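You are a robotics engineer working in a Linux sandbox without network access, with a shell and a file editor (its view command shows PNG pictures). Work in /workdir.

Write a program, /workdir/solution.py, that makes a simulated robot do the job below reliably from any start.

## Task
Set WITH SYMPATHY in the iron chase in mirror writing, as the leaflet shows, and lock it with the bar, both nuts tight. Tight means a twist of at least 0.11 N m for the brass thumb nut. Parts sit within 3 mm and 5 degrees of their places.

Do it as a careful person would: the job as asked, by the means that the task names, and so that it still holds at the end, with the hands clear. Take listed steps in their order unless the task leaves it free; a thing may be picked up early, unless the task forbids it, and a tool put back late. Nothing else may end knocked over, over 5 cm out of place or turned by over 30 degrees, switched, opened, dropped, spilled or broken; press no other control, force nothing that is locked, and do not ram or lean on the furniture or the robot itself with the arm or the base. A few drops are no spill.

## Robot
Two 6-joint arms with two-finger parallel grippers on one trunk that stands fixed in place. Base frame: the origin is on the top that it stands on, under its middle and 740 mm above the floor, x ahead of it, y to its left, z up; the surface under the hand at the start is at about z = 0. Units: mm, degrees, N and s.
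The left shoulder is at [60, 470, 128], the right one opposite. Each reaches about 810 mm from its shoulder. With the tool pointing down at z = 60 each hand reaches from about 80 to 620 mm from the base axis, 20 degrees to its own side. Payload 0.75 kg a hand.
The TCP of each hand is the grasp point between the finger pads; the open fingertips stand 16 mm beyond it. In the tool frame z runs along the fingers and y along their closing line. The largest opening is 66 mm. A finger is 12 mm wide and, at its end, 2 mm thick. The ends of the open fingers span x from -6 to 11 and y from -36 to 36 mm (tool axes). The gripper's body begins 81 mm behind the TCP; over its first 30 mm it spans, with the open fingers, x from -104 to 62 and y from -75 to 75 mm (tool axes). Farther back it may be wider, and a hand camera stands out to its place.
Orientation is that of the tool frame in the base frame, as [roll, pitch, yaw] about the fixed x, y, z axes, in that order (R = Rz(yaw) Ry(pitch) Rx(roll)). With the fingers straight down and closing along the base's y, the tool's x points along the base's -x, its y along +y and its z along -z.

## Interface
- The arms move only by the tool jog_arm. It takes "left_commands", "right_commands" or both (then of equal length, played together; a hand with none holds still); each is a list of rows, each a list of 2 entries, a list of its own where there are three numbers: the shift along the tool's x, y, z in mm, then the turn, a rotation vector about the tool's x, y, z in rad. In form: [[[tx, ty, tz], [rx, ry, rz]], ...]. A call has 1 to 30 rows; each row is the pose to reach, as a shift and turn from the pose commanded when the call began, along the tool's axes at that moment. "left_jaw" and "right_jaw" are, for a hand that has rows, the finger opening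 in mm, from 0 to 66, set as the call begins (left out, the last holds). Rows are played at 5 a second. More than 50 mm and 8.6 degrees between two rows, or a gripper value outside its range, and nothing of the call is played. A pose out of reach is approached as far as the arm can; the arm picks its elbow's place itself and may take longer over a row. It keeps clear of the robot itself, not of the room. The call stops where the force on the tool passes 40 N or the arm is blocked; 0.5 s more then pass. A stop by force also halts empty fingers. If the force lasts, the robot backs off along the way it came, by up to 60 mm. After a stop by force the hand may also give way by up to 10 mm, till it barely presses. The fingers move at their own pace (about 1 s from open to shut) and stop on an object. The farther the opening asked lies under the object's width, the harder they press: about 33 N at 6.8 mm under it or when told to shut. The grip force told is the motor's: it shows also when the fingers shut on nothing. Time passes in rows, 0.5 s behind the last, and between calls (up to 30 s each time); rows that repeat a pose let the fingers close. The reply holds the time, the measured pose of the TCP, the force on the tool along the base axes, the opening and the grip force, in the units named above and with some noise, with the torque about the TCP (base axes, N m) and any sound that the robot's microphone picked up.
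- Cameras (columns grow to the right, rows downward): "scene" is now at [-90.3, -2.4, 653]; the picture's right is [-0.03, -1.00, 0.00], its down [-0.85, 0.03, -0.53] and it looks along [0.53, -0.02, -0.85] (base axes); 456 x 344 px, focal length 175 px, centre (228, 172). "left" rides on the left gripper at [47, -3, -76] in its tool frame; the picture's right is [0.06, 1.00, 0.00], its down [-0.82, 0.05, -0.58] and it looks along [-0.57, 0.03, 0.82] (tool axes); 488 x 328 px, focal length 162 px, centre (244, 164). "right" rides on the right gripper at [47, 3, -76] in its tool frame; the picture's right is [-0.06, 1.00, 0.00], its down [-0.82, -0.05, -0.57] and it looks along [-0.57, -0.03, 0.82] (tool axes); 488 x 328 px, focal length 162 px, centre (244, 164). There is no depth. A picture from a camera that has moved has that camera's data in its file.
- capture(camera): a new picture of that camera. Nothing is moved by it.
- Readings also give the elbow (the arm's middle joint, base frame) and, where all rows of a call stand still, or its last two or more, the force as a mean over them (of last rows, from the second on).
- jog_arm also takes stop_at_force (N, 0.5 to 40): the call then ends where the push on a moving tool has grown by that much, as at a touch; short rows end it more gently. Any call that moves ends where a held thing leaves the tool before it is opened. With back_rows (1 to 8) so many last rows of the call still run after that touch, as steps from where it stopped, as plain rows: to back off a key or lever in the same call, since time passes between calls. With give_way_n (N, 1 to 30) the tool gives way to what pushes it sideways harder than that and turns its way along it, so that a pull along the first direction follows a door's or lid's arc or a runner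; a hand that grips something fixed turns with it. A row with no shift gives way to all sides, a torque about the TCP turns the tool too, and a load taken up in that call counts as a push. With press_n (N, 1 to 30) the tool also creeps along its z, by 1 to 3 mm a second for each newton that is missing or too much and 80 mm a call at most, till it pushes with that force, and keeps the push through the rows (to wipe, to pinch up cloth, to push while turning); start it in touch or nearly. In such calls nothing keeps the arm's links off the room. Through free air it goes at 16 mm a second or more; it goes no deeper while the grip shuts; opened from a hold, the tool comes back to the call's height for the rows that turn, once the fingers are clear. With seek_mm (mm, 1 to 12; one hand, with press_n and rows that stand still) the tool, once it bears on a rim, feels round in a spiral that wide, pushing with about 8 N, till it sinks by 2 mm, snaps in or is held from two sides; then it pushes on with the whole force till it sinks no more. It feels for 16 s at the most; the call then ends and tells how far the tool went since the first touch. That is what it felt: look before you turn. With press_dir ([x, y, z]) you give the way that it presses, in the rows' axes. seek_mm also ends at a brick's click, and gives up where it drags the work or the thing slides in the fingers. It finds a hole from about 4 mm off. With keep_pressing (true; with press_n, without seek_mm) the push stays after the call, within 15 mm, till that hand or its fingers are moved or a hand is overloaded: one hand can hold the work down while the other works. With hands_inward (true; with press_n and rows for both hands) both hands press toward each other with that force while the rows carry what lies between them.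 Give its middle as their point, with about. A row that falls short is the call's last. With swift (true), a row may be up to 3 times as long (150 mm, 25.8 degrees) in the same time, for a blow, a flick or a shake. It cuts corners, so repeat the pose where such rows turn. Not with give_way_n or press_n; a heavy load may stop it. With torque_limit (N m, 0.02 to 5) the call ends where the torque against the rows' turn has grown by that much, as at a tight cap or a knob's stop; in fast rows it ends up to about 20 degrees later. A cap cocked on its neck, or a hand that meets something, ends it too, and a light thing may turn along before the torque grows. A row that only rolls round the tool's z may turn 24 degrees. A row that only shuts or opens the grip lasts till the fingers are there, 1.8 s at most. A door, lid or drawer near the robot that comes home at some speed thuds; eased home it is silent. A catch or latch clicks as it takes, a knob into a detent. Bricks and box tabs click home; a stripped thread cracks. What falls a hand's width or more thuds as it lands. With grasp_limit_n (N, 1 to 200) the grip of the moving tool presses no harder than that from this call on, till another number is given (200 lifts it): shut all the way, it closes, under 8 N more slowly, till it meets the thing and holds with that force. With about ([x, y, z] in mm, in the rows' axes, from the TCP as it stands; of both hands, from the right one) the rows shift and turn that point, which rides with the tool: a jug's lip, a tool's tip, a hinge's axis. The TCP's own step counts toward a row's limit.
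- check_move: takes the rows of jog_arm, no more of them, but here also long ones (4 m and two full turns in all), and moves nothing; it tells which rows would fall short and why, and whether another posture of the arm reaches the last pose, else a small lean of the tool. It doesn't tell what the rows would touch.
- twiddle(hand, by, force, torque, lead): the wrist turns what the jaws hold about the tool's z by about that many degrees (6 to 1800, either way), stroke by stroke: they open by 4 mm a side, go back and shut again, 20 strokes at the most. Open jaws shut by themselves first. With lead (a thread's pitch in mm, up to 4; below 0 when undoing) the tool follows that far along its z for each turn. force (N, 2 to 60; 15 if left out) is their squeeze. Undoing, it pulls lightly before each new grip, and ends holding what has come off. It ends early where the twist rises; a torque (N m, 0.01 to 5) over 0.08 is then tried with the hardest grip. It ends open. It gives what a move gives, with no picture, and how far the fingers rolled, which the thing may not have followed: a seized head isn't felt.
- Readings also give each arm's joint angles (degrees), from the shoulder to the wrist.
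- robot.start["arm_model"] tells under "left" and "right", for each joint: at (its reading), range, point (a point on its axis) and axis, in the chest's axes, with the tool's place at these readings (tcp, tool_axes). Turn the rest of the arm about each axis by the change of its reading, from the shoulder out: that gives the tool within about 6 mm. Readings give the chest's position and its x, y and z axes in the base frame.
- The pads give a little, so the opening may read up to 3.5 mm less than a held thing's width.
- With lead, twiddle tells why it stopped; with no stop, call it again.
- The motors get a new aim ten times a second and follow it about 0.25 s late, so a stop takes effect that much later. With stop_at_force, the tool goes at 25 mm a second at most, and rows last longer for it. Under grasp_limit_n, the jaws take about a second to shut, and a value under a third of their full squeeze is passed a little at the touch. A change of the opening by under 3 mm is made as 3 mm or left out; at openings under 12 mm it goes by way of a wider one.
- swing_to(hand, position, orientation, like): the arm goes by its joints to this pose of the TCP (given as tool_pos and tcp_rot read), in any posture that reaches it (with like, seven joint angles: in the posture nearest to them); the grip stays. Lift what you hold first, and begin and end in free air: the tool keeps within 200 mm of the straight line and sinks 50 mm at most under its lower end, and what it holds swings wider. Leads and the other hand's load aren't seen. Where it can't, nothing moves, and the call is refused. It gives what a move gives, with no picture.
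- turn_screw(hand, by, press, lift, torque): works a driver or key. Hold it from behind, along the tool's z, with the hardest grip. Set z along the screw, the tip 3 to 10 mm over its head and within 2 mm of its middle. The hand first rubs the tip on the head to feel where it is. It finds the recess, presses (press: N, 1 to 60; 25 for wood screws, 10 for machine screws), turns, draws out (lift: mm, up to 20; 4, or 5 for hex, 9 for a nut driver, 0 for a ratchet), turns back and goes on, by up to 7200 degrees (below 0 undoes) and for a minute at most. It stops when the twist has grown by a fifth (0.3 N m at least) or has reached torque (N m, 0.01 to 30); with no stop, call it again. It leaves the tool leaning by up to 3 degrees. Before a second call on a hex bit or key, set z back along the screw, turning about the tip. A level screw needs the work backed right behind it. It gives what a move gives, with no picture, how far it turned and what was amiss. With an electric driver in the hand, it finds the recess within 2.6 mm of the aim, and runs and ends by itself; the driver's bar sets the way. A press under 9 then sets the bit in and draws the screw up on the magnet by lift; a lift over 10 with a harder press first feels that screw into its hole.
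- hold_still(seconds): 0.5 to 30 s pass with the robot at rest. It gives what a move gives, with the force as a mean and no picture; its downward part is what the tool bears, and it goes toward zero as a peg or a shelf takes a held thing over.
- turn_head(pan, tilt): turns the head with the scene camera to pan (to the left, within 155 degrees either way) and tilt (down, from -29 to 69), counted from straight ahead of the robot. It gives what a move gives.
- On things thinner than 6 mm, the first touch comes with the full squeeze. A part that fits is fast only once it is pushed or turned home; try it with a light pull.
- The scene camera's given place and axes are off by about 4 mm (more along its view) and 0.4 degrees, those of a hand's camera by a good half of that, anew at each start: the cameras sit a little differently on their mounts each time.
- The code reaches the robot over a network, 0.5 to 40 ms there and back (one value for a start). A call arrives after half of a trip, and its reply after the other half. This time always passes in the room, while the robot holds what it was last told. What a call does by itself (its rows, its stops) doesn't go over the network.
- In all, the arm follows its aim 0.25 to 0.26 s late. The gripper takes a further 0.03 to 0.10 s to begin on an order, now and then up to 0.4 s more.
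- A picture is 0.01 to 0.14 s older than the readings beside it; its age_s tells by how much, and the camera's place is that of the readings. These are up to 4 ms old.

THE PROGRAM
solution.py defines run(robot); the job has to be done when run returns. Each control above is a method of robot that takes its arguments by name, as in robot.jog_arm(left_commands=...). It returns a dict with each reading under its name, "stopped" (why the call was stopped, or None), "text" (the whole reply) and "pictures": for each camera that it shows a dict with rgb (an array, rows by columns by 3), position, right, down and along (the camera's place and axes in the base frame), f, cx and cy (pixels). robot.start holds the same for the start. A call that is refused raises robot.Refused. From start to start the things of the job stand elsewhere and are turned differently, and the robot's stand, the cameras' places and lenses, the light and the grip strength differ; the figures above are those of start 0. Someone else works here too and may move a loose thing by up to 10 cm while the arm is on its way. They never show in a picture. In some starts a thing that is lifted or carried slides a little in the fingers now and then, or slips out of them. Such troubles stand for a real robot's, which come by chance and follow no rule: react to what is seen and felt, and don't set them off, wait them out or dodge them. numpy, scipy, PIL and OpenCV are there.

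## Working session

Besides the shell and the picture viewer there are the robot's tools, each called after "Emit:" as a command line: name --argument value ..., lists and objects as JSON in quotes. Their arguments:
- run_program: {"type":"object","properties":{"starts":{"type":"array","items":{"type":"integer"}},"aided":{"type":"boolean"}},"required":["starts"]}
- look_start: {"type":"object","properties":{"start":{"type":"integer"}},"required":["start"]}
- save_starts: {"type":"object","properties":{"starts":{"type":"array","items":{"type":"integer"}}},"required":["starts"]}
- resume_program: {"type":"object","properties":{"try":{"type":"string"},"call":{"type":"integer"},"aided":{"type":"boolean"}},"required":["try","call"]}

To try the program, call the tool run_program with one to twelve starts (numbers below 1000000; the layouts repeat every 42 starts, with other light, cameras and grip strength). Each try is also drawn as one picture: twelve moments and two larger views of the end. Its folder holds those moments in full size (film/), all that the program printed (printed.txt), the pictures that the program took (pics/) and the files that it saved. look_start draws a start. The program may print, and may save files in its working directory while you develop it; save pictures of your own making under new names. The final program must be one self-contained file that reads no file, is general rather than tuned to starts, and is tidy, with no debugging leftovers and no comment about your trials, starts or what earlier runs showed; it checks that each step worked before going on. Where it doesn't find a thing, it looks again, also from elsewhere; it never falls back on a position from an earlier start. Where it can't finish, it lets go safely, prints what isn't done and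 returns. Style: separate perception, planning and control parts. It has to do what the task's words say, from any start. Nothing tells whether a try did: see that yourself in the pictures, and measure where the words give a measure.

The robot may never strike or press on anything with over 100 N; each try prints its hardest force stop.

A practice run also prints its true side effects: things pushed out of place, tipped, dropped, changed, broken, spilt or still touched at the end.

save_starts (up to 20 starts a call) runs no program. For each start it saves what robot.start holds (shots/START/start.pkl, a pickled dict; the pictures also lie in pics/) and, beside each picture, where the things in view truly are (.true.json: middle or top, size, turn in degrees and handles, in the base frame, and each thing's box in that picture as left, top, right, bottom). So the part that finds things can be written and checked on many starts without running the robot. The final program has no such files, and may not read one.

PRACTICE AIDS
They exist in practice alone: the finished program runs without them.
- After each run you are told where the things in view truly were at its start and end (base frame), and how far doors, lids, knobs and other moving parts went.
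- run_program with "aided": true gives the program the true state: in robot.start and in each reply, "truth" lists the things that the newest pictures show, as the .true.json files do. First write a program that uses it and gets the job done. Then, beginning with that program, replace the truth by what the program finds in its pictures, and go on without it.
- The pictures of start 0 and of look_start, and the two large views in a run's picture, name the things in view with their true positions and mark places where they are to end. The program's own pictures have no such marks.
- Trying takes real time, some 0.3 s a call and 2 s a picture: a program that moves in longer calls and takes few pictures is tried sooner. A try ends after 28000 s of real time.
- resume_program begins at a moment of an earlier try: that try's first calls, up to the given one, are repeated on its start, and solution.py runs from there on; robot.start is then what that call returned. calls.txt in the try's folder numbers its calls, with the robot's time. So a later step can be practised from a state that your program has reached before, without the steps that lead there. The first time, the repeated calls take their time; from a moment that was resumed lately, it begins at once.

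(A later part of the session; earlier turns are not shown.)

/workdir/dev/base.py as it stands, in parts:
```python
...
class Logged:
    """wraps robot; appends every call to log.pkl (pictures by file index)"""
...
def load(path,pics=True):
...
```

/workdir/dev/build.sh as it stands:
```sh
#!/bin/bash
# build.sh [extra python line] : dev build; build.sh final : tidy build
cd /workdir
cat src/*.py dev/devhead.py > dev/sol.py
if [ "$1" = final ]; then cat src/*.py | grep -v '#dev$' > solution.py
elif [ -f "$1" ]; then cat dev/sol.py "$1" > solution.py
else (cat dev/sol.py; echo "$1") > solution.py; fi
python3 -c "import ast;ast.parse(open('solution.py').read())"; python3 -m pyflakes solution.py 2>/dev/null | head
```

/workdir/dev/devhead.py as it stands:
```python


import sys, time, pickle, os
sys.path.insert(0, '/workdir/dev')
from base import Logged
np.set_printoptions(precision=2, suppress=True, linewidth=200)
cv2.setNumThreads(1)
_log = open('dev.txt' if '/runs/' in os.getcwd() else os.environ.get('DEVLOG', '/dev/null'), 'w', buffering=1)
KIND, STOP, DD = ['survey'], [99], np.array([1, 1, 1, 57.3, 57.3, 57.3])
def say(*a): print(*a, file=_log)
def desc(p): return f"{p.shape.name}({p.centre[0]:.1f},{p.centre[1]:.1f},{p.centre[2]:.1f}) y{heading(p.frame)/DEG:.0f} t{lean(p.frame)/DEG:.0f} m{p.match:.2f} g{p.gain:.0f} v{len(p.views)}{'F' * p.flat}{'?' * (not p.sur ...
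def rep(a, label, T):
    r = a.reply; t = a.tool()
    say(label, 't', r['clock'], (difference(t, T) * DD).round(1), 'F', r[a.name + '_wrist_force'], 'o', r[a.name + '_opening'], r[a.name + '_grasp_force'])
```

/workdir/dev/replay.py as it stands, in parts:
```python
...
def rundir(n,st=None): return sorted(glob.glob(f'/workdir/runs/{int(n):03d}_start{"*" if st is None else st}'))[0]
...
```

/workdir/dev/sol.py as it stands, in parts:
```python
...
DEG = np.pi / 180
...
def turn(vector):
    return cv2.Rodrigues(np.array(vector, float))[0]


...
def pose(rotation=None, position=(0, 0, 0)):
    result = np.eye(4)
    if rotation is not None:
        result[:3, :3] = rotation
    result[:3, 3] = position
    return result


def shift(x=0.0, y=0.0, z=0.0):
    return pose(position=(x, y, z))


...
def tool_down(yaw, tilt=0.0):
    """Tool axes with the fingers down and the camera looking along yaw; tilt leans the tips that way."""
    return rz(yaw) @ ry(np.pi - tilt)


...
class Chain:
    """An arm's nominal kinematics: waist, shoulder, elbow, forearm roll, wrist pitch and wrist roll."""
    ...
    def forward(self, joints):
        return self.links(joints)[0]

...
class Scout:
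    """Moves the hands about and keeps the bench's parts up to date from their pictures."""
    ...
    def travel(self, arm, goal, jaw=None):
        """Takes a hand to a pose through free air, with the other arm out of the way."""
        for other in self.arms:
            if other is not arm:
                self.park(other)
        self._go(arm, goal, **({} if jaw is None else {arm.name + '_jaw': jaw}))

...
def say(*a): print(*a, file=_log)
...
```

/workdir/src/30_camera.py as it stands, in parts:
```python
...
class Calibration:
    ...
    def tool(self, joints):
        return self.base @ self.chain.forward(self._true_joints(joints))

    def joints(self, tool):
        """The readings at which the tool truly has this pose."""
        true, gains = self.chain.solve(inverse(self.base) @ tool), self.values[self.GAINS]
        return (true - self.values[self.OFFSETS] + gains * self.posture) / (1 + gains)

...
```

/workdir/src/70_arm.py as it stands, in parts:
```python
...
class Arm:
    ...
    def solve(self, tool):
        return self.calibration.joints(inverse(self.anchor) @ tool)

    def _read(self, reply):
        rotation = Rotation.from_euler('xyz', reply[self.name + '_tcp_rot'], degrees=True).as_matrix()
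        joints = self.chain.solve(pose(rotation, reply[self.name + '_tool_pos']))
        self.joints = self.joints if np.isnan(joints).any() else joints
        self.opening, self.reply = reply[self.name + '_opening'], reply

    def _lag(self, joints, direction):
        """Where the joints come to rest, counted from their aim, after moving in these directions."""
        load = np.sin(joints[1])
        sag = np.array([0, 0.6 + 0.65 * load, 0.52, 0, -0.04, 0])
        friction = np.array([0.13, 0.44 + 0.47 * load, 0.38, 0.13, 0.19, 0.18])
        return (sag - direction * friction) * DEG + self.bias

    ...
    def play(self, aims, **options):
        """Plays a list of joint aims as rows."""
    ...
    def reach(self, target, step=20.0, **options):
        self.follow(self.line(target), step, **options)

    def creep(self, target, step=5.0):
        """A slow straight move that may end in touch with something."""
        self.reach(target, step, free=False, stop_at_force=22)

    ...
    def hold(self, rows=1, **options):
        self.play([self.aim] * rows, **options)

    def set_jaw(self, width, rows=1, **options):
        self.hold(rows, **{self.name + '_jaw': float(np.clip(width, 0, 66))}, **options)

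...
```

```bash
cd /workdir; cat > tmp/a.py <<'E'
import sys; sys.path.insert(0,'/workdir/dev')
from replay import *
L=load(rundir(19,0))
cmd=None
for n,k,r in L:
    if isinstance(r,dict) and 'clock' in r and 866<r['clock']<894 and n=='jog_arm':
        rows=k.get('left_commands')
        if rows: print(r['clock'],len(rows),np.round(rows[0][0],1),np.round(rows[-1][0],1),'pos',r['left_tool_pos'],'F',r['left_wrist_force'],{a:b for a,b in k.items() if 'commands' not in a},r['stopped'])
E
python3 tmp/a.py
```

```text
867.8 9 [-40.4 -28.8  -1.9] [ -88.8 -416.4  149.3] pos [403.8, 35.9, 88.9] F [-4.4, 5.8, -1.5] {'swift': True, 'left_jaw': 36} None
869.0 3 [-3.5  1.1 21.3] [-6.8 -4.5 42.3] pos [409.2, 39.2, 56.0] F [0.9, -0.1, 1.6] {'swift': False} None
870.8 6 [0.5 1.1 3.4] [-0.5 -0.5 21.7] pos [409.7, 38.8, 34.7] F [2.0, -1.0, 0.6] {'swift': False, 'stop_at_force': 22} None
872.1 2 [0. 0. 0.] [0. 0. 0.] pos [409.6, 39.2, 33.6] F [-0.5, 1.9, 4.5] {'left_jaw': 0.0} None
873.3 3 [  4.6  -1.  -23.8] [  4.8  -0.2 -33.7] pos [409.1, 39.3, 45.8] F [0.0, -0.9, -3.6] {'swift': False} None
874.6 4 [ 0.2  0.7 -7.2] [  1.8   2.4 -43.8] pos [408.3, 40.9, 86.5] F [0.9, -0.6, -3.7] {'swift': False} None
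875.7 3 [-16.9 -12.6   7.4] [-26.  -21.2   5.7] pos [430.3, 67.0, 84.9] F [5.6, -5.7, -2.0] {'swift': True} None
877.0 3 [-3.   1.5 30.4] [-2.7  0.4 54.9] pos [428.6, 63.3, 47.7] F [1.4, -0.8, 0.3] {'swift': False} None
878.3 4 [-0.7 -0.5  3.2] [-2.5 -2.9 13.6] pos [430.4, 64.2, 34.6] F [0.0, 0.4, 0.0] {'swift': False, 'stop_at_force': 22} None
879.2 1 [0. 0. 0.] [0. 0. 0.] pos [430.4, 64.0, 30.9] F [1.7, -1.7, 1.4] {'left_jaw': 32.4} None
880.4 3 [  5.5  -1.3 -20.5] [  5.7  -0.6 -28.4] pos [431.0, 63.6, 42.4] F [-0.1, -0.5, -2.1] {'swift': False} None
881.9 5 [  0.9   0.2 -11.1] [  3.1   3.6 -52.4] pos [429.3, 64.5, 95.3] F [-0.7, -1.1, -3.0] {'swift': False} None
883.9 2 [-2.  -1.4 11.4] [-2.  -1.4 11.4] pos [429.0, 63.4, 92.4] F [-0.5, 0.2, -1.3] {'swift': True, 'left_jaw': 36} None
885.1 3 [-3.5  1.5 22.7] [-6.4 -0.8 46.4] pos [428.8, 65.8, 57.4] F [-0.5, 0.3, 1.0] {'swift': False} None
886.2 3 [ 3.1  0.7 -3.1] [ 3.   0.5 -9.1] pos [428.1, 65.4, 57.1] F [-2.2, 3.0, -0.5] {} None
887.3 3 [-0.4 -0.3  6.5] [ 0.  -0.1  0.5] pos [429.6, 65.3, 58.5] F [-0.2, 1.7, -0.9] {} None
888.5 3 [-1.3  1.5 10.4] [ 0.2 -0.   0.7] pos [428.9, 64.6, 57.8] F [-2.9, 3.3, -0.7] {} None
890.6 6 [-2.6  1.  12.2] [-3.8 -0.2 32.3] pos [428.8, 64.4, 34.2] F [0.6, -0.1, 0.3] {'swift': False, 'stop_at_force': 22} None
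891.8 3 [ 1.4 -1.8 -3.9] [ 2.3 -1.2 -9.9] pos [429.3, 65.3, 34.5] F [0.5, -1.2, 0.0] {} None
893.1 3 [ 1.1  0.4 -6.1] [ 0.2 -0.1 -0.1] pos [428.3, 65.7, 28.8] F [3.6, -3.8, -1.3] {} None
```

```bash
cd /workdir; cat > dev/x_hold.py <<'E'
def run(robot):
    robot = Logged(robot)
    scout = Scout(robot)
    arm = scout.arms[0]
    def z(label):
        say(label, arm.reply['clock'], arm.tool()[:3, 3], arm.reply['left_wrist_force'], (arm.joints - arm.aim) / DEG)
    top = pose(tool_down(0), (40, 60, 130))
    for mode in ('creep', 'reach', 'creep', 'reach'):
      for jaw in (0, 1):
        scout.travel(arm, top, 44)
        arm.reach(shift(z=-25) @ top)
        if mode == 'creep': arm.creep(shift(z=-47) @ top)
        else: arm.reach(shift(z=-47) @ top, 5, free=False)
        z(mode)
        for i in range(3):
            if jaw: arm.set_jaw((20, 44)[i % 2])
            else: arm.hold()
            z('   jaw' if jaw else '   hold')
E
dev/build.sh dev/x_hold.py
```

```text
(no output)
```

Emit:
run_program --starts '[0]' --aided true

```text
start 0: the program ran to its end; ended at 58 s after 52 calls; force stops 0; side effects: none; picture: runs/020_start0/film.png
truly, at the start (base frame, mm): iron chase middle [297.0, 35.0, 26.0], turned -90.0 degrees; butterfly block middle [219.0, -358.0, 23.0], turned -98.0 degrees; letter w block middle [169.0, 309.0, 12.0], turned 58.0 degrees; letter i block middle [366.0, -172.0, 23.0], turned -158.0 degrees; letter t block middle [304.0, 192.0, 23.0], turned 179.0 degrees; letter h block middle [236.0, -108.0, 23.0], turned -139.0 degrees; butterfly block middle [264.0, 457.0, 18.0], turned -118.0 degrees; letter s block middle [218.0, 183.0, 23.0], turned 167.0 degrees; letter y block middle [338.0, -239.0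, 23.0], turned 2.0 degrees; letter m block middle [201.0, 124.0, 23.0], turned 168.0 degrees; letter p block middle [158.0, -366.0, 12.0], turned -95.0 degrees; letter a block middle [266.0, 375.0, 23.0], turned 10.0 degrees; letter t block middle [464.0, -191.0, 23.0], turned 59.0 degrees; letter h block middle [431.0, 168.0, 23.0], turned -179.0 degrees; letter y block middle [158.0, -75.0, 12.0], turned -166.0 degrees; spacing strip middle [422.0, 315.0, 18.0], turned -123.0 degrees
truly, at the end (base frame, mm): iron chase middle [297.0, 35.0, 26.0], turned -90.0 degrees; butterfly block middle [219.0, -358.0, 23.0], turned -98.0 degrees; letter w block middle [169.0, 309.0, 12.0], turned 58.0 degrees; letter i block middle [366.0, -172.0, 23.0], turned -158.0 degrees; letter t block middle [304.0, 192.0, 23.0], turned 179.0 degrees; letter h block middle [236.0, -108.0, 23.0], turned -139.0 degrees; butterfly block middle [264.0, 457.0, 18.0], turned -118.0 degrees; letter s block middle [218.0, 183.0, 23.0], turned 167.0 degrees; letter y block middle [338.0, -239.0, 23.0], turned 2.0 degrees; letter m block middle [201.0, 124.0, 23.0], turned 168.0 degrees; letter p block middle [158.0, -366.0, 12.0], turned -95.0 degrees; letter a block middle [266.0, 375.0, 23.0], turned 10.0 degrees; letter t block middle [464.0, -191.0, 23.0], turned 59.0 degrees; letter h block middle [431.0, 168.0, 23.0], turned -179.0 degrees; letter y block middle [158.0, -75.0, 12.0], turned -166.0 degrees; spacing strip middle [422.0, 315.0, 18.0], turned -123.0 degrees
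```

```bash
cd /workdir; cat runs/020_start0/dev.txt
```

```text
creep 8.5 [40.47 59.41 84.1 ] [0.5, 0.3, 1.1] [ 0.19  0.6  -0.52 -0.03  0.72  0.45]
   hold 9.3 [40.37 59.51 83.9 ] [0.3, 0.0, 2.0] [ 0.19  0.59 -0.45 -0.03  0.67  0.45]
   hold 10.0 [40.27 59.51 83.7 ] [-0.1, -0.5, 1.0] [ 0.22  0.63 -0.48 -0.11  0.73  0.49]
   hold 10.7 [40.48 59.71 83.4 ] [0.4, -0.4, 1.1] [ 0.25  0.64 -0.44 -0.11  0.68  0.52]
creep 14.6 [40.17 59.41 83.3 ] [0.2, -0.6, 1.6] [ 0.06  0.47 -0.15 -0.1   0.34  0.32]
   jaw 15.7 [39.87 59.41 81.5 ] [0.8, -0.3, 1.5] [ 0.04  0.52  0.11 -0.1   0.03  0.29]
   jaw 16.6 [39.97 59.31 81.3 ] [1.9, -0.2, 1.7] [ 0.04  0.56  0.08 -0.1   0.01  0.29]
   jaw 17.8 [39.87 59.41 81.  ] [1.0, -0.3, 0.9] [ 0.04  0.55  0.16 -0.1  -0.05  0.29]
reach 21.6 [39.87 59.31 85.4 ] [1.7, -0.6, 1.5] [ 0.08  0.17  0.08 -0.19  0.2   0.28]
   hold 22.3 [39.77 59.41 85.2 ] [0.5, -0.5, 0.2] [ 0.08  0.15  0.15 -0.19  0.14  0.27]
   hold 23.0 [39.67 59.41 85.  ] [0.6, -0.6, 2.3] [ 0.04  0.2   0.11 -0.13  0.21  0.22]
   hold 23.8 [39.67 59.41 84.9 ] [0.4, 0.4, 1.9] [ 0.07  0.26  0.04 -0.2   0.3   0.27]
reach 27.8 [40.37 58.51 83.4 ] [0.1, -0.6, 3.0] [-0.08  0.5  -0.27 -0.05  0.5  -0.11]
   jaw 29.1 [40.07 59.01 81.4 ] [0.5, -0.5, 2.1] [-0.09  0.54  0.05  0.02  0.21 -0.14]
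   jaw 30.2 [40.07 59.11 81.2 ] [-1.2, 1.0, 0.7] [-0.09  0.54  0.1   0.02  0.17 -0.13]
   jaw 31.4 [40.07 59.11 81.  ] [-1.4, 0.9, 0.3] [-0.06  0.6   0.04 -0.06  0.23 -0.08]
creep 35.2 [41.07 58.4  83.4 ] [0.5, 0.0, 2.5] [-0.03  0.54 -0.17  0.09  0.25 -0.13]
   hold 35.9 [40.97 58.4  83.2 ] [0.0, 0.1, 2.1] [-0.07  0.59 -0.22  0.16  0.32 -0.19]
   hold 36.6 [40.97 58.5  83.  ] [0.4, 0.9, 1.1] [-0.06  0.58 -0.17  0.16  0.27 -0.18]
   hold 37.4 [40.97 58.4  82.7 ] [-0.1, 1.3, 1.2] [-0.03  0.66 -0.24  0.08  0.33 -0.14]
creep 41.2 [39.58 60.01 83.9 ] [-0.2, -0.7, 1.7] [ 0.01  0.14  0.43  0.01 -0.13 -0.21]
   jaw 42.3 [39.08 60.42 81.8 ] [1.8, -1.8, 1.0] [-0.    0.12  0.87  0.01 -0.55 -0.22]
   jaw 43.5 [38.98 60.52 81.6 ] [-1.0, 0.7, 0.0] [-0.    0.11  0.93  0.01 -0.6  -0.22]
   jaw 44.4 [38.98 60.52 81.4 ] [-1.9, 1.6, 0.5] [-0.    0.12  0.96  0.01 -0.63 -0.22]
reach 48.2 [39.77 58.51 84.4 ] [-0.1, 0.3, 1.4] [-0.15  0.21  0.17  0.03 -0.12 -0.42]
   hold 48.9 [39.47 58.61 83.4 ] [0.4, 0.6, 1.6] [-0.16  0.3   0.21  0.02 -0.1  -0.43]
   hold 49.7 [39.37 58.61 83.2 ] [-0.1, -0.4, 1.9] [-0.17  0.3   0.25  0.02 -0.15 -0.44]
   hold 50.4 [39.37 58.71 83.1 ] [0.3, 0.9, 1.0] [-0.16  0.29  0.29  0.02 -0.17 -0.43]
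reach 54.3 [39.27 58.42 84.3 ] [0.7, -0.5, 1.7] [-0.12  0.3  -0.02  0.01  0.01  0.07]
   jaw 55.5 [38.18 59.82 81.4 ] [-1.2, 0.1, 1.0] [-0.12  0.55  0.14  0.03  0.24  0.06]
   jaw 56.6 [38.08 59.82 80.7 ] [-2.1, 1.2, -0.4] [-0.13  0.67  0.07  0.02  0.33  0.06]
   jaw 57.7 [37.87 58.73 80.6 ] [-0.2, 0.2, 1.7] [-0.14  0.76 -0.05 -0.19  0.28  0.1 ]
```

```bash
cd /workdir; cat > tmp/a.py <<'E'
import sys; sys.path.insert(0,'/workdir/dev')
from replay import *
L=load(rundir(19,0)); st=L[0][2]
h='left'
ch=Chain(st['arm_model'][h],st['chest position'])
def P(r): return pose(Rotation.from_euler('xyz',r[h+'_tcp_rot'],degrees=True).as_matrix(),r[h+'_tool_pos'])
shown=0
for hyp in (0,1):
    C=None; M=P(st); out=[]
    for n,k,r in L[1:]:
        if n=='swing_to' and k['hand']==h: C=pose(Rotation.from_euler('xyz',k['orientation'],degrees=True).as_matrix(),k['position']); M=P(r)
        if n=='jog_arm':
            rows=k.get(h+'_commands')
            if rows and C is not None:
                t,w=rows[-1]; A=(M if hyp else C)[:3,:3]
                C=pose(turn(A@w)@C[:3,:3],C[:3,3]+A@t)
                if r['stopped']: C=None
                else:
                    M=P(r); out.append(np.r_[r['clock'],(ch.solve(M)-ch.solve(C))/DEG,'stop_at_force' in k and t[2]>10])
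                if not shown: print(r['text']); shown=1
            M=P(r)
    out=np.array(out); o=out[out[:,-1]>0]; print(hyp); print(o[:26,:7] if hyp==0 else o[:5,:7])
E
python3 tmp/a.py
```

```text
clock: 6.2
left_tool_pos: [324.9, 352.7, 134.1]
left_tcp_rot: [-179.8, 0.1, -134.5]
left_wrist_force: [2.9, -1.5, 1.0]
left_torque: [0.06, 0.04, -0.04]
left_opening: 66.0
left_grasp_force: 0.1
left_joint angles: [23.8, -10.0, 0.0, 119.5, 0.1, 70.4, 69.2]
left_elbow: [66.0, 466.9, 434.0]
right_tool_pos: [311.7, -468.5, 219.9]
right_tcp_rot: [-179.9, 0.1, -179.8]
right_wrist_force: [3.4, 0.9, 1.5]
right_torque: [0.05, 0.11, -0.03]
right_opening: 66.0
right_grasp_force: 0.1
right_joint angles: [0.4, -20.3, 0.0, 112.3, -0.1, 88.0, 0.2]
right_elbow: [12.1, -470.0, 429.9]
left joints allow a turn about the tool's z of: [240.0, -100.0]
chest position: [0.0, -0.1, 128.0]
chest axes: [[1.0, 0.0, 0.0], [0.0, 1.0, 0.0], [0.0, 0.0, 1.0]]
head pan, tilt: [-2.0, 57.8]
0
[[102.3   -0.01  -0.06  -0.15  -0.09   0.52   0.32]
 [110.7   -0.11   0.01  -0.08  -0.02   0.24   0.2 ]
 [121.8    0.08   0.41  -0.27  -0.03   0.39   0.27]
 [135.5    0.24   0.59  -0.36  -0.15   0.37   0.31]
 [206.8   -0.01   0.44  -0.27   0.43   0.44  -0.35]
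 [217.8    0.01   0.28  -0.04   0.39   0.38  -0.13]
 [251.    -0.08   0.12  -0.04   0.15   0.1   -0.17]
 [263.4    0.25   0.31   0.07  -0.11   0.27   0.47]
 [277.5    0.18   0.21   0.06   0.15   0.01   0.05]
 [290.2   -0.01   0.07   0.38  -0.08   0.    -0.19]
 [304.1    0.18  -0.03  -0.11   0.2    0.32   0.07]
 [316.9    0.04  -0.02   0.45  -0.26  -0.07   0.31]
 [332.8   -0.13   0.28  -0.21   0.05   0.42  -0.14]
 [346.2    0.07   0.25   0.08  -0.11   0.1   -0.14]
 [356.5    0.17   0.32   0.03   0.06   0.14  -0.05]
 [366.1    0.03   0.49  -0.37   0.15   0.68  -0.04]
 [375.3    0.19   0.33  -0.17  -0.17   0.28  -0.13]
 [384.7    0.15   0.41   0.29  -0.05  -0.13   0.27]
 [393.8    0.3    0.17   0.06  -0.12   0.21   0.13]
 [411.2    0.15   0.16   0.32  -0.05  -0.01   0.15]
 [428.7   -0.07   0.5   -0.37   0.26   0.47   0.01]
 [438.9    0.17   0.09  -0.03   0.06   0.16   0.12]
 [451.9    0.21   0.59  -0.16  -0.06   0.33   0.09]
 [520.9   -0.15   0.27  -0.02   0.43   0.02  -0.26]
 [533.3    0.3    0.22  -0.21   0.1    0.32   0.35]
 [544.6    0.1    0.15   0.14  -0.01  -0.17   0.11]]
1
[[102.3    0.84   4.51  -0.49  -1.38  -1.53   2.51]
 [110.7   -2.1    2.07   0.28   3.32  -2.14  -3.41]
 [121.8    1.41   2.84  -0.09  -2.64  -1.1    3.58]
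 [135.5   -0.86   1.94  -1.88   2.7    1.34  -1.28]
 [206.8    0.23  -1.98   9.8   -0.52 -12.26   1.65]]
```

```bash
cd /workdir; cat > tmp/a.py <<'E'
import sys; sys.path.insert(0,'/workdir/dev')
from replay import *
L=load(rundir(19,0)); st=L[0][2]
h='left'
ch=Chain(st['arm_model'][h],st['chest position'])
def P(r): return pose(Rotation.from_euler('xyz',r[h+'_tcp_rot'],degrees=True).as_matrix(),r[h+'_tool_pos'])
C=None
for n,k,r in L[1:]:
    if n=='swing_to' and k['hand']==h: C=pose(Rotation.from_euler('xyz',k['orientation'],degrees=True).as_matrix(),k['position']); M=P(r)
    if n=='jog_arm':
        rows=k.get(h+'_commands')
        if rows and C is not None:
            Cs=[C@pose(turn(w),t) for t,w in rows]; C=Cs[-1]
            if r['stopped']: C=None
            elif 868<r['clock']<894 or 905<r['clock']<910:
                q=ch.solve(P(r))/DEG; I=[0,1,2,4]
                print(r['clock'],'q',q[I],'aim0-q',(ch.solve(Cs[0])/DEG-q)[I],'aim-q',(ch.solve(C)/DEG-q)[I],np.array(r[h+'_joint angles'])[[0,1,3,5]])
E
python3 tmp/a.py
```

```text
869.0 q [-49.45  56.64  41.21  81.71] aim0-q [-0.35 -1.52 -2.31  3.27] aim-q [ 0.12 -0.57  0.04 -0.07] [49.4 45.5 52.4 81.7]
870.8 q [-49.44  57.76  43.25  78.54] aim0-q [-0.03 -1.58 -1.56  2.58] aim-q [ 0.02 -0.66  0.28 -0.23] [49.4 46.5 54.5 78.5]
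872.1 q [-49.44  57.77  43.44  78.39] aim0-q [ 0.02 -0.67  0.09 -0.08] aim-q [ 0.02 -0.67  0.09 -0.08] [49.4 46.6 54.6 78.4]
873.3 q [-49.42  57.67  41.27  81.29] aim0-q [-0.04 -2.42  1.12 -1.96] aim-q [-0.03 -2.9   0.09 -0.44] [49.4 46.5 52.4 81.4]
874.6 q [-49.42  56.29  36.01  88.23] aim0-q [-0.03 -1.41  3.75 -5.41] aim-q [-0.03 -2.77 -0.76 -0.01] [49.4 45.1 47.2 88.2]
875.7 q [-45.86  54.35  39.9   85.98] aim0-q [-1.47 -1.55 -1.59  0.68] aim-q [-0.15 -2.39 -0.19 -0.25] [45.9 43.1 51.2 85.9]
877.0 q [-46.42  55.57  44.79  79.31] aim0-q [ 0.14 -1.82 -2.55  3.81] aim-q [-0.12 -0.81  0.3  -0.54] [46.4 44.3 56.1 79.2]
878.3 q [-46.22  56.5   45.61  77.7 ] aim0-q [-0.21 -1.49 -0.34  0.79] aim-q [-0.03 -1.04  0.87 -1.1 ] [46.3 45.3 56.8 77.7]
879.2 q [-46.26  56.55  46.24  76.79] aim0-q [ 0.01 -1.08  0.24 -0.2 ] aim-q [ 0.01 -1.08  0.24 -0.2 ] [46.2 45.3 57.5 76.7]
880.4 q [-46.24  56.25  44.55  78.93] aim0-q [-0.09 -2.27  0.7  -1.47] aim-q [-0.1  -2.71 -0.04 -0.29] [46.2 45.  55.8 78.8]
881.9 q [-46.28  54.09  38.35  87.35] aim0-q [-0.06 -0.91  4.68 -6.81] aim-q [-0.15 -2.44 -0.47 -0.24] [46.3 42.9 49.6 87.3]
883.9 q [-46.21  54.09  38.92  86.58] aim0-q [ 0.09 -1.61 -0.33 -0.23] aim-q [ 0.09 -1.61 -0.33 -0.23] [46.2 42.8 50.2 86.5]
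885.1 q [-46.13  54.27  45.32  79.64] aim0-q [-0.1  -1.02 -3.78  4.16] aim-q [ 0.03 -0.14 -0.79  0.27] [46.1 43.  56.6 79.6]
886.2 q [-46.13  54.53  44.9   80.12] aim0-q [-0.13 -0.25 -1.29  0.32] aim-q [-0.1  -1.08 -0.91  0.13] [46.1 43.3 56.1 80.1]
887.3 q [-46.13  54.8   44.13  80.66] aim0-q [-0.14 -0.4  -0.64 -0.14] aim-q [-0.1  -1.22 -0.26 -0.33] [46.1 43.6 55.3 80.6]
888.5 q [-46.13  54.79  44.29  80.47] aim0-q [-0.14 -0.34 -0.02 -0.45] aim-q [-0.1  -1.16 -0.38 -0.26] [46.1 43.6 55.5 80.4]
890.6 q [-46.18  55.92  46.79  76.78] aim0-q [-0.03 -1.4  -2.16  2.9 ] aim-q [-0.11 -0.3  -0.29 -0.14] [46.2 44.7 58.  76.7]
891.8 q [-46.14  56.15  46.28  77.43] aim0-q [-0.07 -0.53 -0.54 -0.41] aim-q [-0.09 -1.36 -0.16 -0.6 ] [46.1 44.9 57.5 77.3]
893.1 q [-46.14  56.1   47.5   76.11] aim0-q [-0.12 -2.19 -0.94  0.4 ] aim-q [-0.09 -1.36 -1.32  0.59] [46.1 44.9 58.7 76.1]
905.8 q [-46.61  57.14  40.52  82.23] aim0-q [-0.36 -2.86  0.25 -0.15] aim-q [-0.23 -2.03  0.04 -0.34] [46.6 45.9 51.7 82.3]
907.7 q [-46.78  57.4   42.86  78.92] aim0-q [-0.05 -1.17 -1.63  2.29] aim-q [-0.23 -0.57  0.46 -0.64] [46.8 46.2 54.  79. ]
908.9 q [-46.78  56.39  41.82  80.76] aim0-q [-0.17 -1.86  0.17 -1.32] aim-q [-0.17 -2.24 -0.66 -0.11] [46.8 45.2 52.9 80.8]
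```

```bash
cd /workdir; cat > dev/x_hold.py <<'E'
def run(robot):
    robot = Logged(robot)
    scout = Scout(robot)
    arm = scout.arms[0]
    I = [0, 1, 2, 4]
    top = pose(tool_down(0), (90, 30, 130))
    scout.travel(arm, top, 44)
    def z(label): say(label, arm.reply['clock'], ((arm.joints - q0) / DEG)[I], 'lag', ((arm.joints - arm.aim) / DEG)[I], arm.reply['left_wrist_force'])
    q0 = arm.joints.copy(); say(q0 / DEG)
    arm.bias[:] = 0
    mid = q0 - arm._lag(q0, 0)
    arm.play([arm.aim + (mid - arm.aim) * k / 6 for k in range(1, 7)]); z('mid')
    for j, size in ((1, 0.6), (2, 0.25), (4, 0.15)):
        for rows in (1, 6):
            for sign in (1, -1, -1, 1):
                step = np.eye(6)[j] * size * DEG * sign
                arm.play([arm.aim + step * k / rows for k in range(1, rows + 1)]); z(f'j{j} r{rows} {sign:+d}')
    a0 = arm.aim.copy()
    d = arm.solve(shift(z=-10) @ arm.tool()) - arm.joints
    for k in range(8):
        arm.play([arm.aim + d * 0.6 * i / 5 for i in range(1, 6)]); z('down')
    for k in range(8):
        arm.play([arm.aim - d * 0.6 * i / 5 for i in range(1, 6)]); z('up')
    for sign in (1, -1):
        for k in range(6):
            arm.play([arm.aim + sign * np.eye(6)[2] * 0.4 * DEG * i / 4 for i in range(1, 5)]); z(f'elbow {sign}')
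E
dev/build.sh dev/x_hold.py
```

```text
(no output)
```

Emit:
run_program --starts '[0]' --aided true

```text
start 0: the program ran to its end; ended at 78 s after 58 calls; force stops 0; side effects: none; picture: runs/021_start0/film.png
truly, at the start (base frame, mm): iron chase middle [297.0, 35.0, 26.0], turned -90.0 degrees; butterfly block middle [219.0, -358.0, 23.0], turned -98.0 degrees; letter w block middle [169.0, 309.0, 12.0], turned 58.0 degrees; letter i block middle [366.0, -172.0, 23.0], turned -158.0 degrees; letter t block middle [304.0, 192.0, 23.0], turned 179.0 degrees; letter h block middle [236.0, -108.0, 23.0], turned -139.0 degrees; butterfly block middle [264.0, 457.0, 18.0], turned -118.0 degrees; letter s block middle [218.0, 183.0, 23.0], turned 167.0 degrees; letter y block middle [338.0, -239.0, 23.0], turned 2.0 degrees; letter m block middle [201.0, 124.0, 23.0], turned 168.0 degrees; letter p block middle [158.0, -366.0, 12.0], turned -95.0 degrees; letter a block middle [266.0, 375.0, 23.0], turned 10.0 degrees; letter t block middle [464.0, -191.0, 23.0], turned 59.0 degrees; letter h block middle [431.0, 168.0, 23.0], turned -179.0 degrees; letter y block middle [158.0, -75.0, 12.0], turned -166.0 degrees; spacing strip middle [422.0, 315.0, 18.0], turned -123.0 degrees
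truly, at the end (base frame, mm): iron chase middle [297.0, 35.0, 26.0], turned -90.0 degrees; butterfly block middle [219.0, -358.0, 23.0], turned -98.0 degrees; letter w block middle [169.0, 309.0, 12.0], turned 58.0 degrees; letter i block middle [366.0, -172.0, 23.0], turned -158.0 degrees; letter t block middle [304.0, 192.0, 23.0], turned 179.0 degrees; letter h block middle [236.0, -108.0, 23.0], turned -139.0 degrees; butterfly block middle [264.0, 457.0, 18.0], turned -118.0 degrees; letter s block middle [218.0, 183.0, 23.0], turned 167.0 degrees; letter y block middle [338.0, -239.0, 23.0], turned 2.0 degrees; letter m block middle [201.0, 124.0, 23.0], turned 168.0 degrees; letter p block middle [158.0, -366.0, 12.0], turned -95.0 degrees; letter a block middle [266.0, 375.0, 23.0], turned 10.0 degrees; letter t block middle [464.0, -191.0, 23.0], turned 59.0 degrees; letter h block middle [431.0, 168.0, 23.0], turned -179.0 degrees; letter y block middle [158.0, -75.0, 12.0], turned -166.0 degrees; spacing strip middle [422.0, 315.0, 18.0], turned -123.0 degrees
```

```bash
cd /workdir; cat runs/021_start0/dev.txt
```

```text
[-46.31  53.7   32.92  -0.    93.52 -46.71]
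mid 7.5 [-0.01  0.19 -0.48  0.15] lag [-0.01  1.31  0.04  0.11] [2.3, -3.3, 1.2]
j1 r1 +1 8.2 [-0.01  0.13  0.12  0.17] lag [-0.01  0.66  0.64  0.13] [-4.6, 4.6, -1.8]
j1 r1 -1 8.9 [ 0.03  0.28 -0.53  0.32] lag [ 0.03  1.4  -0.01  0.28] [0.7, -0.6, 0.6]
j1 r1 -1 9.7 [ 0.03  0.18 -0.37  0.26] lag [0.03 1.91 0.15 0.22] [-1.5, 1.3, -1.9]
j1 r1 +1 10.4 [ 0.01  0.2  -0.4   0.34] lag [0.01 1.32 0.12 0.3 ] [-3.2, 3.5, -1.5]
j1 r6 +1 12.2 [ 0.03  0.17 -0.38 -0.  ] lag [ 0.03  0.69  0.14 -0.04] [-2.0, 2.2, -0.3]
j1 r6 -1 13.9 [ 0.05  0.11 -0.03  0.13] lag [0.05 1.23 0.49 0.09] [-2.9, 3.3, -3.0]
j1 r6 -1 15.6 [ 0.04  0.06 -0.17  0.32] lag [0.04 1.79 0.35 0.28] [-1.6, 2.3, -1.8]
j1 r6 +1 17.3 [ 0.03  0.07 -0.22  0.22] lag [0.03 1.19 0.3  0.18] [-3.1, 4.5, -2.4]
j2 r1 +1 18.1 [ 0.03  0.07 -0.24  0.24] lag [0.03 1.19 0.03 0.2 ] [-3.6, 3.6, -1.3]
j2 r1 -1 18.8 [ 0.01 -0.01 -0.75  0.62] lag [ 0.01  1.12 -0.23  0.58] [-5.5, 5.1, -1.8]
j2 r1 -1 19.5 [-0.    0.02 -0.8   0.64] lag [-0.    1.14 -0.03  0.6 ] [-3.2, 5.3, -1.0]
j2 r1 +1 20.3 [ 0.    0.11 -0.62  0.3 ] lag [ 0.    1.23 -0.1   0.26] [3.6, -3.1, 1.4]
j2 r6 +1 22.0 [ 0.01  0.06  0.28 -0.19] lag [ 0.01  1.18  0.55 -0.23] [4.5, -4.3, 1.3]
j2 r6 -1 23.7 [ 0.01  0.14 -0.17  0.18] lag [0.01 1.26 0.35 0.14] [-3.6, 4.7, -2.3]
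j2 r6 -1 25.5 [ 0.02  0.06 -1.08  0.67] lag [ 0.02  1.18 -0.31  0.63] [-1.5, 1.4, 0.3]
j2 r6 +1 27.2 [ 0.01  0.15 -0.24  0.02] lag [ 0.01  1.28  0.28 -0.02] [4.6, -5.1, 2.3]
j4 r1 +1 27.9 [ 0.02  0.2  -0.33  0.2 ] lag [0.02 1.33 0.19 0.01] [0.3, -0.4, -1.9]
j4 r1 -1 28.7 [ 0.01  0.18 -0.28  0.18] lag [0.01 1.3  0.24 0.14] [0.9, -0.1, 0.4]
j4 r1 -1 29.4 [ 0.01  0.18 -0.31  0.2 ] lag [0.01 1.3  0.21 0.31] [0.0, -0.3, -0.6]
j4 r1 +1 30.1 [ 0.03  0.04 -0.08  0.12] lag [0.03 1.16 0.44 0.08] [-1.5, 2.7, -1.1]
j4 r6 +1 31.9 [ 0.03  0.18 -0.14  0.17] lag [ 0.03  1.31  0.38 -0.02] [2.2, -2.1, 0.4]
j4 r6 -1 33.6 [ 0.04  0.06 -0.34  0.35] lag [0.04 1.18 0.18 0.31] [-3.8, 4.6, -1.9]
j4 r6 -1 35.3 [-0.    0.09 -0.96  0.66] lag [-0.    1.21 -0.44  0.77] [-2.8, 4.3, -1.4]
j4 r6 +1 37.1 [ 0.    0.2  -0.47  0.2 ] lag [0.   1.32 0.05 0.16] [3.2, -4.4, 1.5]
down 38.6 [ 0.02  0.02  0.87 -1.11] lag [0.02 1.24 0.08 0.07] [3.2, -3.3, 1.8]
down 40.1 [ 0.04  0.11  1.68 -1.94] lag [ 0.04  1.43 -0.43  0.46] [-1.7, 0.3, -0.1]
down 41.7 [ 0.01  0.18  3.68 -3.51] lag [0.01 1.59 0.25 0.12] [6.1, -4.9, 0.7]
down 43.2 [ 0.04  0.16  4.37 -4.25] lag [ 0.04  1.66 -0.38  0.61] [3.0, -2.3, 0.7]
down 44.7 [ 0.02  0.14  5.94 -5.94] lag [ 0.02  1.73 -0.13  0.14] [4.1, -4.5, 1.1]
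down 46.3 [ 0.05  0.13  7.56 -7.2 ] lag [0.05 1.82 0.17 0.11] [5.2, -4.5, 0.1]
down 47.8 [ 0.03  0.22  9.14 -8.59] lag [ 0.03  2.    0.44 -0.06] [5.7, -6.5, 0.6]
down 49.3 [ 0.05  0.13 10.33 -9.76] lag [ 0.05  2.    0.31 -0.01] [5.5, -6.6, 0.8]
up 50.9 [ 0.02 -0.06  9.96 -8.99] lag [ 0.02  1.72  1.26 -0.46] [0.3, 0.8, -1.5]
up 52.4 [ 0.03 -0.05  8.05 -7.36] lag [ 0.03  1.63  0.66 -0.06] [-1.4, 1.7, -1.4]
up 53.9 [ 0.03 -0.19  7.22 -6.54] lag [ 0.03  1.4   1.16 -0.46] [-1.1, 0.4, -1.5]
up 55.5 [ 0.03 -0.16  5.33 -4.82] lag [0.03 1.34 0.58 0.03] [-2.9, 2.1, -1.3]
up 57.0 [ 0.05 -0.21  4.31 -3.83] lag [ 0.05  1.2   0.88 -0.2 ] [-1.9, 2.2, -2.8]
up 58.5 [ 0.03 -0.33  3.3  -2.76] lag [ 0.03  0.98  1.18 -0.35] [-3.4, 3.1, -1.5]
up 60.0 [ 0.05 -0.34  1.84 -1.51] lag [ 0.05  0.88  1.05 -0.32] [-3.8, 2.9, -1.9]
up 61.6 [ 0.01 -0.32  0.8  -0.41] lag [ 0.01  0.8   1.32 -0.45] [-1.4, 2.3, -1.5]
elbow 1 62.9 [ 0.03 -0.29  0.19  0.04] lag [ 0.03  0.83  0.31 -0.  ] [-3.0, 3.4, -0.9]
elbow 1 64.2 [ 0.04  0.16 -0.56  0.75] lag [ 0.04  1.29 -0.84  0.71] [-3.6, 4.1, 0.8]
elbow 1 65.6 [ 0.    0.11  0.95 -0.21] lag [ 0.    1.24  0.27 -0.25] [2.9, -2.7, 0.8]
elbow 1 66.9 [ 0.04  0.06  2.   -0.58] lag [ 0.04  1.19  0.92 -0.62] [0.7, -1.3, -0.8]
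elbow 1 68.2 [0.03 0.15 1.41 0.21] lag [ 0.03  1.28 -0.07  0.17] [-2.6, 3.3, -0.3]
elbow 1 69.6 [ 0.02  0.14  1.91 -0.07] lag [ 0.02  1.27  0.03 -0.11] [3.6, -2.4, 0.5]
elbow -1 70.9 [0.03 0.08 2.04 0.07] lag [0.03 1.2  0.56 0.03] [0.0, 1.7, -0.2]
elbow -1 72.2 [0.02 0.05 1.43 0.29] lag [0.02 1.17 0.35 0.25] [-3.8, 3.7, -1.8]
elbow -1 73.6 [0.02 0.11 1.09 0.14] lag [0.02 1.23 0.41 0.1 ] [0.9, -1.0, 0.6]
elbow -1 74.9 [0.02 0.09 0.76 0.21] lag [0.02 1.21 0.48 0.17] [-2.6, 1.4, -1.2]
elbow -1 76.2 [ 0.   -0.04 -0.37  0.62] lag [ 0.    1.09 -0.25  0.58] [-5.5, 4.4, -1.3]
elbow -1 77.6 [ 0.03  0.03 -0.6   0.71] lag [ 0.03  1.16 -0.08  0.67] [-3.3, 2.9, -1.2]
```

```bash
cd /workdir; cat > dev/x_hold.py <<'E'
def run(robot):
    robot = Logged(robot)
    scout = Scout(robot)
    arm = scout.arms[0]
    top = pose(tool_down(0), (90, 30, 130))
    scout.travel(arm, top, 44)
    q0 = arm.joints.copy()
    arm.bias[:] = 0
    mid = q0 - arm._lag(q0, 0)
    arm.play([arm.aim + (mid - arm.aim) * k / 6 for k in range(1, 7)])
    def series(label, f, n=10):
        out = []
        for k in range(n):
            f(k); F = arm.reply['left_wrist_force']
            out.append([(arm.joints - arm.aim)[2] / DEG, (arm.joints - arm.aim)[4] / DEG, (F[0] - F[1]) * .7])
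        say(label); say(np.array(out).T)
    series('zero', lambda k: arm.hold())
    series('zero x4', lambda k: arm.hold(4))
    series('hold_still', lambda k: arm._read(robot.hold_still(seconds=0.5)))
    series('tiny', lambda k: arm.play([arm.aim + np.eye(6)[0] * 0.001 * DEG * (-1) ** k]))
    series('waist .05', lambda k: arm.play([arm.aim + np.eye(6)[0] * 0.05 * DEG * (-1) ** k]))
    series('waist .3', lambda k: arm.play([arm.aim + np.eye(6)[0] * 0.3 * DEG * (-1) ** k]))
    series('shoulder .3', lambda k: arm.play([arm.aim + np.eye(6)[1] * 0.3 * DEG * (-1) ** k]))
    series('shoulder .3 soft', lambda k: arm.play([arm.aim + np.eye(6)[1] * 0.3 * DEG * (-1) ** k], stop_at_force=30))
    def swing(aim):
        frame = arm.chain.forward(aim)
        angles = Rotation.from_matrix(frame[:3, :3]).as_euler('xyz', degrees=True)
        arm._read(robot.swing_to(hand='left', position=frame[:3, 3].tolist(), orientation=angles.tolist(), like=arm.reply['left_joint angles']))
        arm.aim = aim
    series('swing shoulder .3', lambda k: swing(arm.aim + np.eye(6)[1] * 0.3 * DEG * (-1) ** k))
    series('zero', lambda k: arm.hold())
    say(arm.reply['clock'])
E
dev/build.sh dev/x_hold.py
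```

```text
(no output)
```

Emit:
run_program --starts '[0]' --aided true

```text
start 0: the program ran to its end; ended at 90 s after 106 calls; force stops 0; side effects: none; picture: runs/022_start0/film.png
truly, at the start (base frame, mm): iron chase middle [297.0, 35.0, 26.0], turned -90.0 degrees; butterfly block middle [219.0, -358.0, 23.0], turned -98.0 degrees; letter w block middle [169.0, 309.0, 12.0], turned 58.0 degrees; letter i block middle [366.0, -172.0, 23.0], turned -158.0 degrees; letter t block middle [304.0, 192.0, 23.0], turned 179.0 degrees; letter h block middle [236.0, -108.0, 23.0], turned -139.0 degrees; butterfly block middle [264.0, 457.0, 18.0], turned -118.0 degrees; letter s block middle [218.0, 183.0, 23.0], turned 167.0 degrees; letter y block middle [338.0, -239.0, 23.0], turned 2.0 degrees; letter m block middle [201.0, 124.0, 23.0], turned 168.0 degrees; letter p block middle [158.0, -366.0, 12.0], turned -95.0 degrees; letter a block middle [266.0, 375.0, 23.0], turned 10.0 degrees; letter t block middle [464.0, -191.0, 23.0], turned 59.0 degrees; letter h block middle [431.0, 168.0, 23.0], turned -179.0 degrees; letter y block middle [158.0, -75.0, 12.0], turned -166.0 degrees; spacing strip middle [422.0, 315.0, 18.0], turned -123.0 degrees
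truly, at the end (base frame, mm): iron chase middle [297.0, 35.0, 26.0], turned -90.0 degrees; butterfly block middle [219.0, -358.0, 23.0], turned -98.0 degrees; letter w block middle [169.0, 309.0, 12.0], turned 58.0 degrees; letter i block middle [366.0, -172.0, 23.0], turned -158.0 degrees; letter t block middle [304.0, 192.0, 23.0], turned 179.0 degrees; letter h block middle [236.0, -108.0, 23.0], turned -139.0 degrees; butterfly block middle [264.0, 457.0, 18.0], turned -118.0 degrees; letter s block middle [218.0, 183.0, 23.0], turned 167.0 degrees; letter y block middle [338.0, -239.0, 23.0], turned 2.0 degrees; letter m block middle [201.0, 124.0, 23.0], turned 168.0 degrees; letter p block middle [158.0, -366.0, 12.0], turned -95.0 degrees; letter a block middle [266.0, 375.0, 23.0], turned 10.0 degrees; letter t block middle [464.0, -191.0, 23.0], turned 59.0 degrees; letter h block middle [431.0, 168.0, 23.0], turned -179.0 degrees; letter y block middle [158.0, -75.0, 12.0], turned -166.0 degrees; spacing strip middle [422.0, 315.0, 18.0], turned -123.0 degrees
```

```bash
cd /workdir; cat runs/022_start0/dev.txt
```

```text
zero
[[ 0.43  0.43  0.4   0.38  0.36  0.36  0.33  0.24  0.4   0.38]
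 [-0.06 -0.06 -0.03 -0.01  0.01  0.01  0.03  0.07 -0.08 -0.06]
 [ 4.76 -0.42 -0.07 -0.42 -0.42 -0.63 -0.14 -0.49  0.14 -0.49]]
zero x4
[[ 0.31  0.34  0.34  0.31  0.38  0.42  0.4   0.38  0.38  0.31]
 [-0.01 -0.01 -0.01  0.01 -0.01 -0.03 -0.01  0.01  0.01  0.05]
 [-1.12 -0.28  0.28 -1.12  0.07  0.42 -0.14  0.21  0.21  0.91]]
hold_still
[[ 0.36  0.36  0.33  0.33  0.33  0.31  0.31  0.27  0.31  0.24]
 [ 0.03  0.03  0.05  0.05  0.05  0.07  0.07  0.09  0.07  0.11]
 [-0.28 -0.42  0.28  0.42 -0.35  0.7   0.14 -1.12 -0.28 -0.14]]
tiny
[[ 0.24  0.24  0.24  0.24  0.24  0.22  0.22  0.22  0.22  0.22]
 [ 0.11  0.11  0.11  0.11  0.11  0.13  0.13  0.13  0.13  0.13]
 [-0.21  0.21 -1.26 -0.07 -0.28  0.77  0.63  0.07 -0.77 -0.77]]
waist .05
[[ 0.59  0.44  0.44  0.51  0.51  0.55  0.48  0.48  0.5   0.65]
 [-0.16  0.02  0.02 -0.02 -0.02 -0.04 -0.   -0.   -0.02 -0.09]
 [ 5.11  5.39  4.62  5.04  2.24 -2.45  3.29  3.22  1.96  6.65]]
waist .3
[[ 0.99  0.71  0.58  0.62  0.3   0.21  0.35  0.41  0.49  0.49]
 [-0.24 -0.08 -0.   -0.14 -0.01 -0.01 -0.12 -0.16 -0.12 -0.12]
 [-2.94 -5.25 -0.28 -5.67 -7.    3.29  5.32 -0.35  5.81  0.42]]
shoulder .3
[[ 0.7  -0.29  0.2   0.33  0.22  0.29  0.19  0.16  0.11  0.24]
 [-0.1   0.53 -0.05  0.07  0.05  0.23  0.15  0.23  0.11  0.27]
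 [-7.28 -6.23  2.94 -3.5   2.24 -6.23 -1.89 -2.59  0.98 -5.88]]
shoulder .3 soft
[[ 0.22  0.23  0.32  0.32  0.25  0.06  0.06 -0.23 -0.21 -0.58]
 [-0.03  0.29 -0.12  0.08  0.04  0.32  0.32  0.47  0.17  0.71]
 [ 3.36 -6.3   4.13 -1.82  0.35 -7.63 -3.36 -7.14  0.98 -7.56]]
swing shoulder .3
[[ 0.1   0.32  0.64  0.51  0.48  0.41  0.47  0.71  0.67  0.25]
 [-0.01  0.06 -0.25  0.11 -0.01  0.1  -0.1   0.05  0.01  0.24]
 [ 3.01 -2.87  4.69 -4.69 -0.77 -2.8   3.64 -4.2  -1.4  -7.14]]
zero
[[ 0.18  0.27  0.2   0.24  0.27  0.27  0.12  0.12  0.12  0.12]
 [ 0.29  0.19  0.23  0.21  0.19  0.19  0.33  0.33  0.33  0.33]
 [-5.32 -6.02  2.03  1.4   1.96  1.68  2.1   0.77  1.05  1.19]]
89.8
```

```bash
cd /workdir; cat > dev/x_hold.py <<'E'
def run(robot):
    robot = Logged(robot)
    scout = Scout(robot)
    arm = scout.arms[0]
    for place in ((90, 30, 70), (-40, 10, 70)):
        top = pose(tool_down(0), place)
        scout.travel(arm, top, 44)
        q0 = arm.joints.copy(); say(q0 / DEG)
        arm.bias[:] = 0
        mid = q0 - arm._lag(q0, 0)
        arm.play([arm.aim + (mid - arm.aim) * k / 6 for k in range(1, 7)])
        for k in range(9):
            arm.play([arm.aim + np.eye(6)[1] * 0.5 * DEG * (-1) ** k])
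            out = []
            for i in range(6):
                F = arm.reply['left_wrist_force']
                out.append([(arm.joints - arm.aim)[2] / DEG, (F[0] - F[1]) * .7])
                arm.hold()
            say(*np.array(out).T)
E
dev/build.sh dev/x_hold.py
```

```text
(no output)
```

Emit:
run_program --starts '[0]' --aided true

```text
start 0: the program ran to its end; ended at 104 s after 134 calls; force stops 0; side effects: none; picture: runs/023_start0/film.png
truly, at the start (base frame, mm): iron chase middle [297.0, 35.0, 26.0], turned -90.0 degrees; butterfly block middle [219.0, -358.0, 23.0], turned -98.0 degrees; letter w block middle [169.0, 309.0, 12.0], turned 58.0 degrees; letter i block middle [366.0, -172.0, 23.0], turned -158.0 degrees; letter t block middle [304.0, 192.0, 23.0], turned 179.0 degrees; letter h block middle [236.0, -108.0, 23.0], turned -139.0 degrees; butterfly block middle [264.0, 457.0, 18.0], turned -118.0 degrees; letter s block middle [218.0, 183.0, 23.0], turned 167.0 degrees; letter y block middle [338.0, -239.0, 23.0], turned 2.0 degrees; letter m block middle [201.0, 124.0, 23.0], turned 168.0 degrees; letter p block middle [158.0, -366.0, 12.0], turned -95.0 degrees; letter a block middle [266.0, 375.0, 23.0], turned 10.0 degrees; letter t block middle [464.0, -191.0, 23.0], turned 59.0 degrees; letter h block middle [431.0, 168.0, 23.0], turned -179.0 degrees; letter y block middle [158.0, -75.0, 12.0], turned -166.0 degrees; spacing strip middle [422.0, 315.0, 18.0], turned -123.0 degrees
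truly, at the end (base frame, mm): iron chase middle [297.0, 35.0, 26.0], turned -90.0 degrees; butterfly block middle [219.0, -358.0, 23.0], turned -98.0 degrees; letter w block middle [169.0, 309.0, 12.0], turned 58.0 degrees; letter i block middle [366.0, -172.0, 23.0], turned -158.0 degrees; letter t block middle [304.0, 192.0, 23.0], turned 179.0 degrees; letter h block middle [236.0, -108.0, 23.0], turned -139.0 degrees; butterfly block middle [264.0, 457.0, 18.0], turned -118.0 degrees; letter s block middle [218.0, 183.0, 23.0], turned 167.0 degrees; letter y block middle [338.0, -239.0, 23.0], turned 2.0 degrees; letter m block middle [201.0, 124.0, 23.0], turned 168.0 degrees; letter p block middle [158.0, -366.0, 12.0], turned -95.0 degrees; letter a block middle [266.0, 375.0, 23.0], turned 10.0 degrees; letter t block middle [464.0, -191.0, 23.0], turned 59.0 degrees; letter h block middle [431.0, 168.0, 23.0], turned -179.0 degrees; letter y block middle [158.0, -75.0, 12.0], turned -166.0 degrees; spacing strip middle [422.0, 315.0, 18.0], turned -123.0 degrees
```

```bash
cd /workdir; cat runs/023_start0/dev.txt
```

```text
[-46.33  54.23  43.28  -0.08  82.7  -46.71]
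[0.76 0.56 0.52 0.52 0.49 0.49] [-2.59 -4.55 -4.27 -3.57 -3.08 -3.71]
[0.38 0.21 0.2  0.2  0.18 0.18] [ 3.22 -1.89 -0.63 -0.63 -1.47 -0.77]
[0.22 0.2  0.13 0.13 0.11 0.07] [-5.74 -6.93 -6.72 -6.16 -6.3  -1.47]
[-0.2  -0.39 -0.44 -0.56 -0.51 -0.5 ] [-6.51 -5.88 -5.25  0.56  0.56  0.49]
[ 0.06 -0.04  0.01  0.01  0.06  0.07] [-1.82 -3.5  -2.73 -2.24 -1.61 -2.73]
[-0.08 -0.08 -0.09  0.    0.   -0.01] [-0.63  0.21  0.84  1.26  0.84  0.42]
[0.08 0.14 0.19 0.24 0.17 0.13] [2.66 3.08 3.01 3.01 3.71 2.59]
[0.12 0.21 0.21 0.26 0.29 0.33] [-4.48  6.09  5.18  4.2   4.62  4.48]
[0.16 0.17 0.26 0.26 0.27 0.22] [2.94 2.31 3.08 3.22 2.31 2.87]
[-60.1   40.81  66.68   0.16  72.77 -60.24]
[0.83 0.83 0.83 0.83 0.83 0.83] [-0.56  0.07 -0.84 -0.49 -2.24 -0.07]
[0.55 0.5  0.45 0.41 0.36 0.35] [-3.43 -3.57 -3.5  -3.01 -3.71 -2.24]
[0.34 0.35 0.38 0.42 0.43 0.33] [ 0.14 -1.96 -1.19 -1.26 -1.89 -1.33]
[0.3  0.29 0.25 0.2  0.17 0.14] [-2.87 -1.05 -1.61 -2.66 -2.8  -1.89]
[0.26 0.24 0.25 0.22 0.22 0.23] [-3.15 -3.01 -2.66 -3.01 -2.38 -2.31]
[0.13 0.12 0.14 0.11 0.1  0.06] [-1.68 -1.26 -0.35 -0.49 -0.84 -1.12]
[0.01 0.01 0.02 0.   0.   0.01] [-0.42 -1.12 -0.49 -0.77 -0.14 -0.7 ]
[-0.18 -0.14 -0.1  -0.11 -0.14 -0.11] [-0.07  0.56 -0.21  1.05  0.07  0.28]
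[-0.07 -0.07 -0.07 -0.06 -0.06 -0.05] [-1.4  -1.68 -1.89 -2.03 -1.12 -0.42]
```

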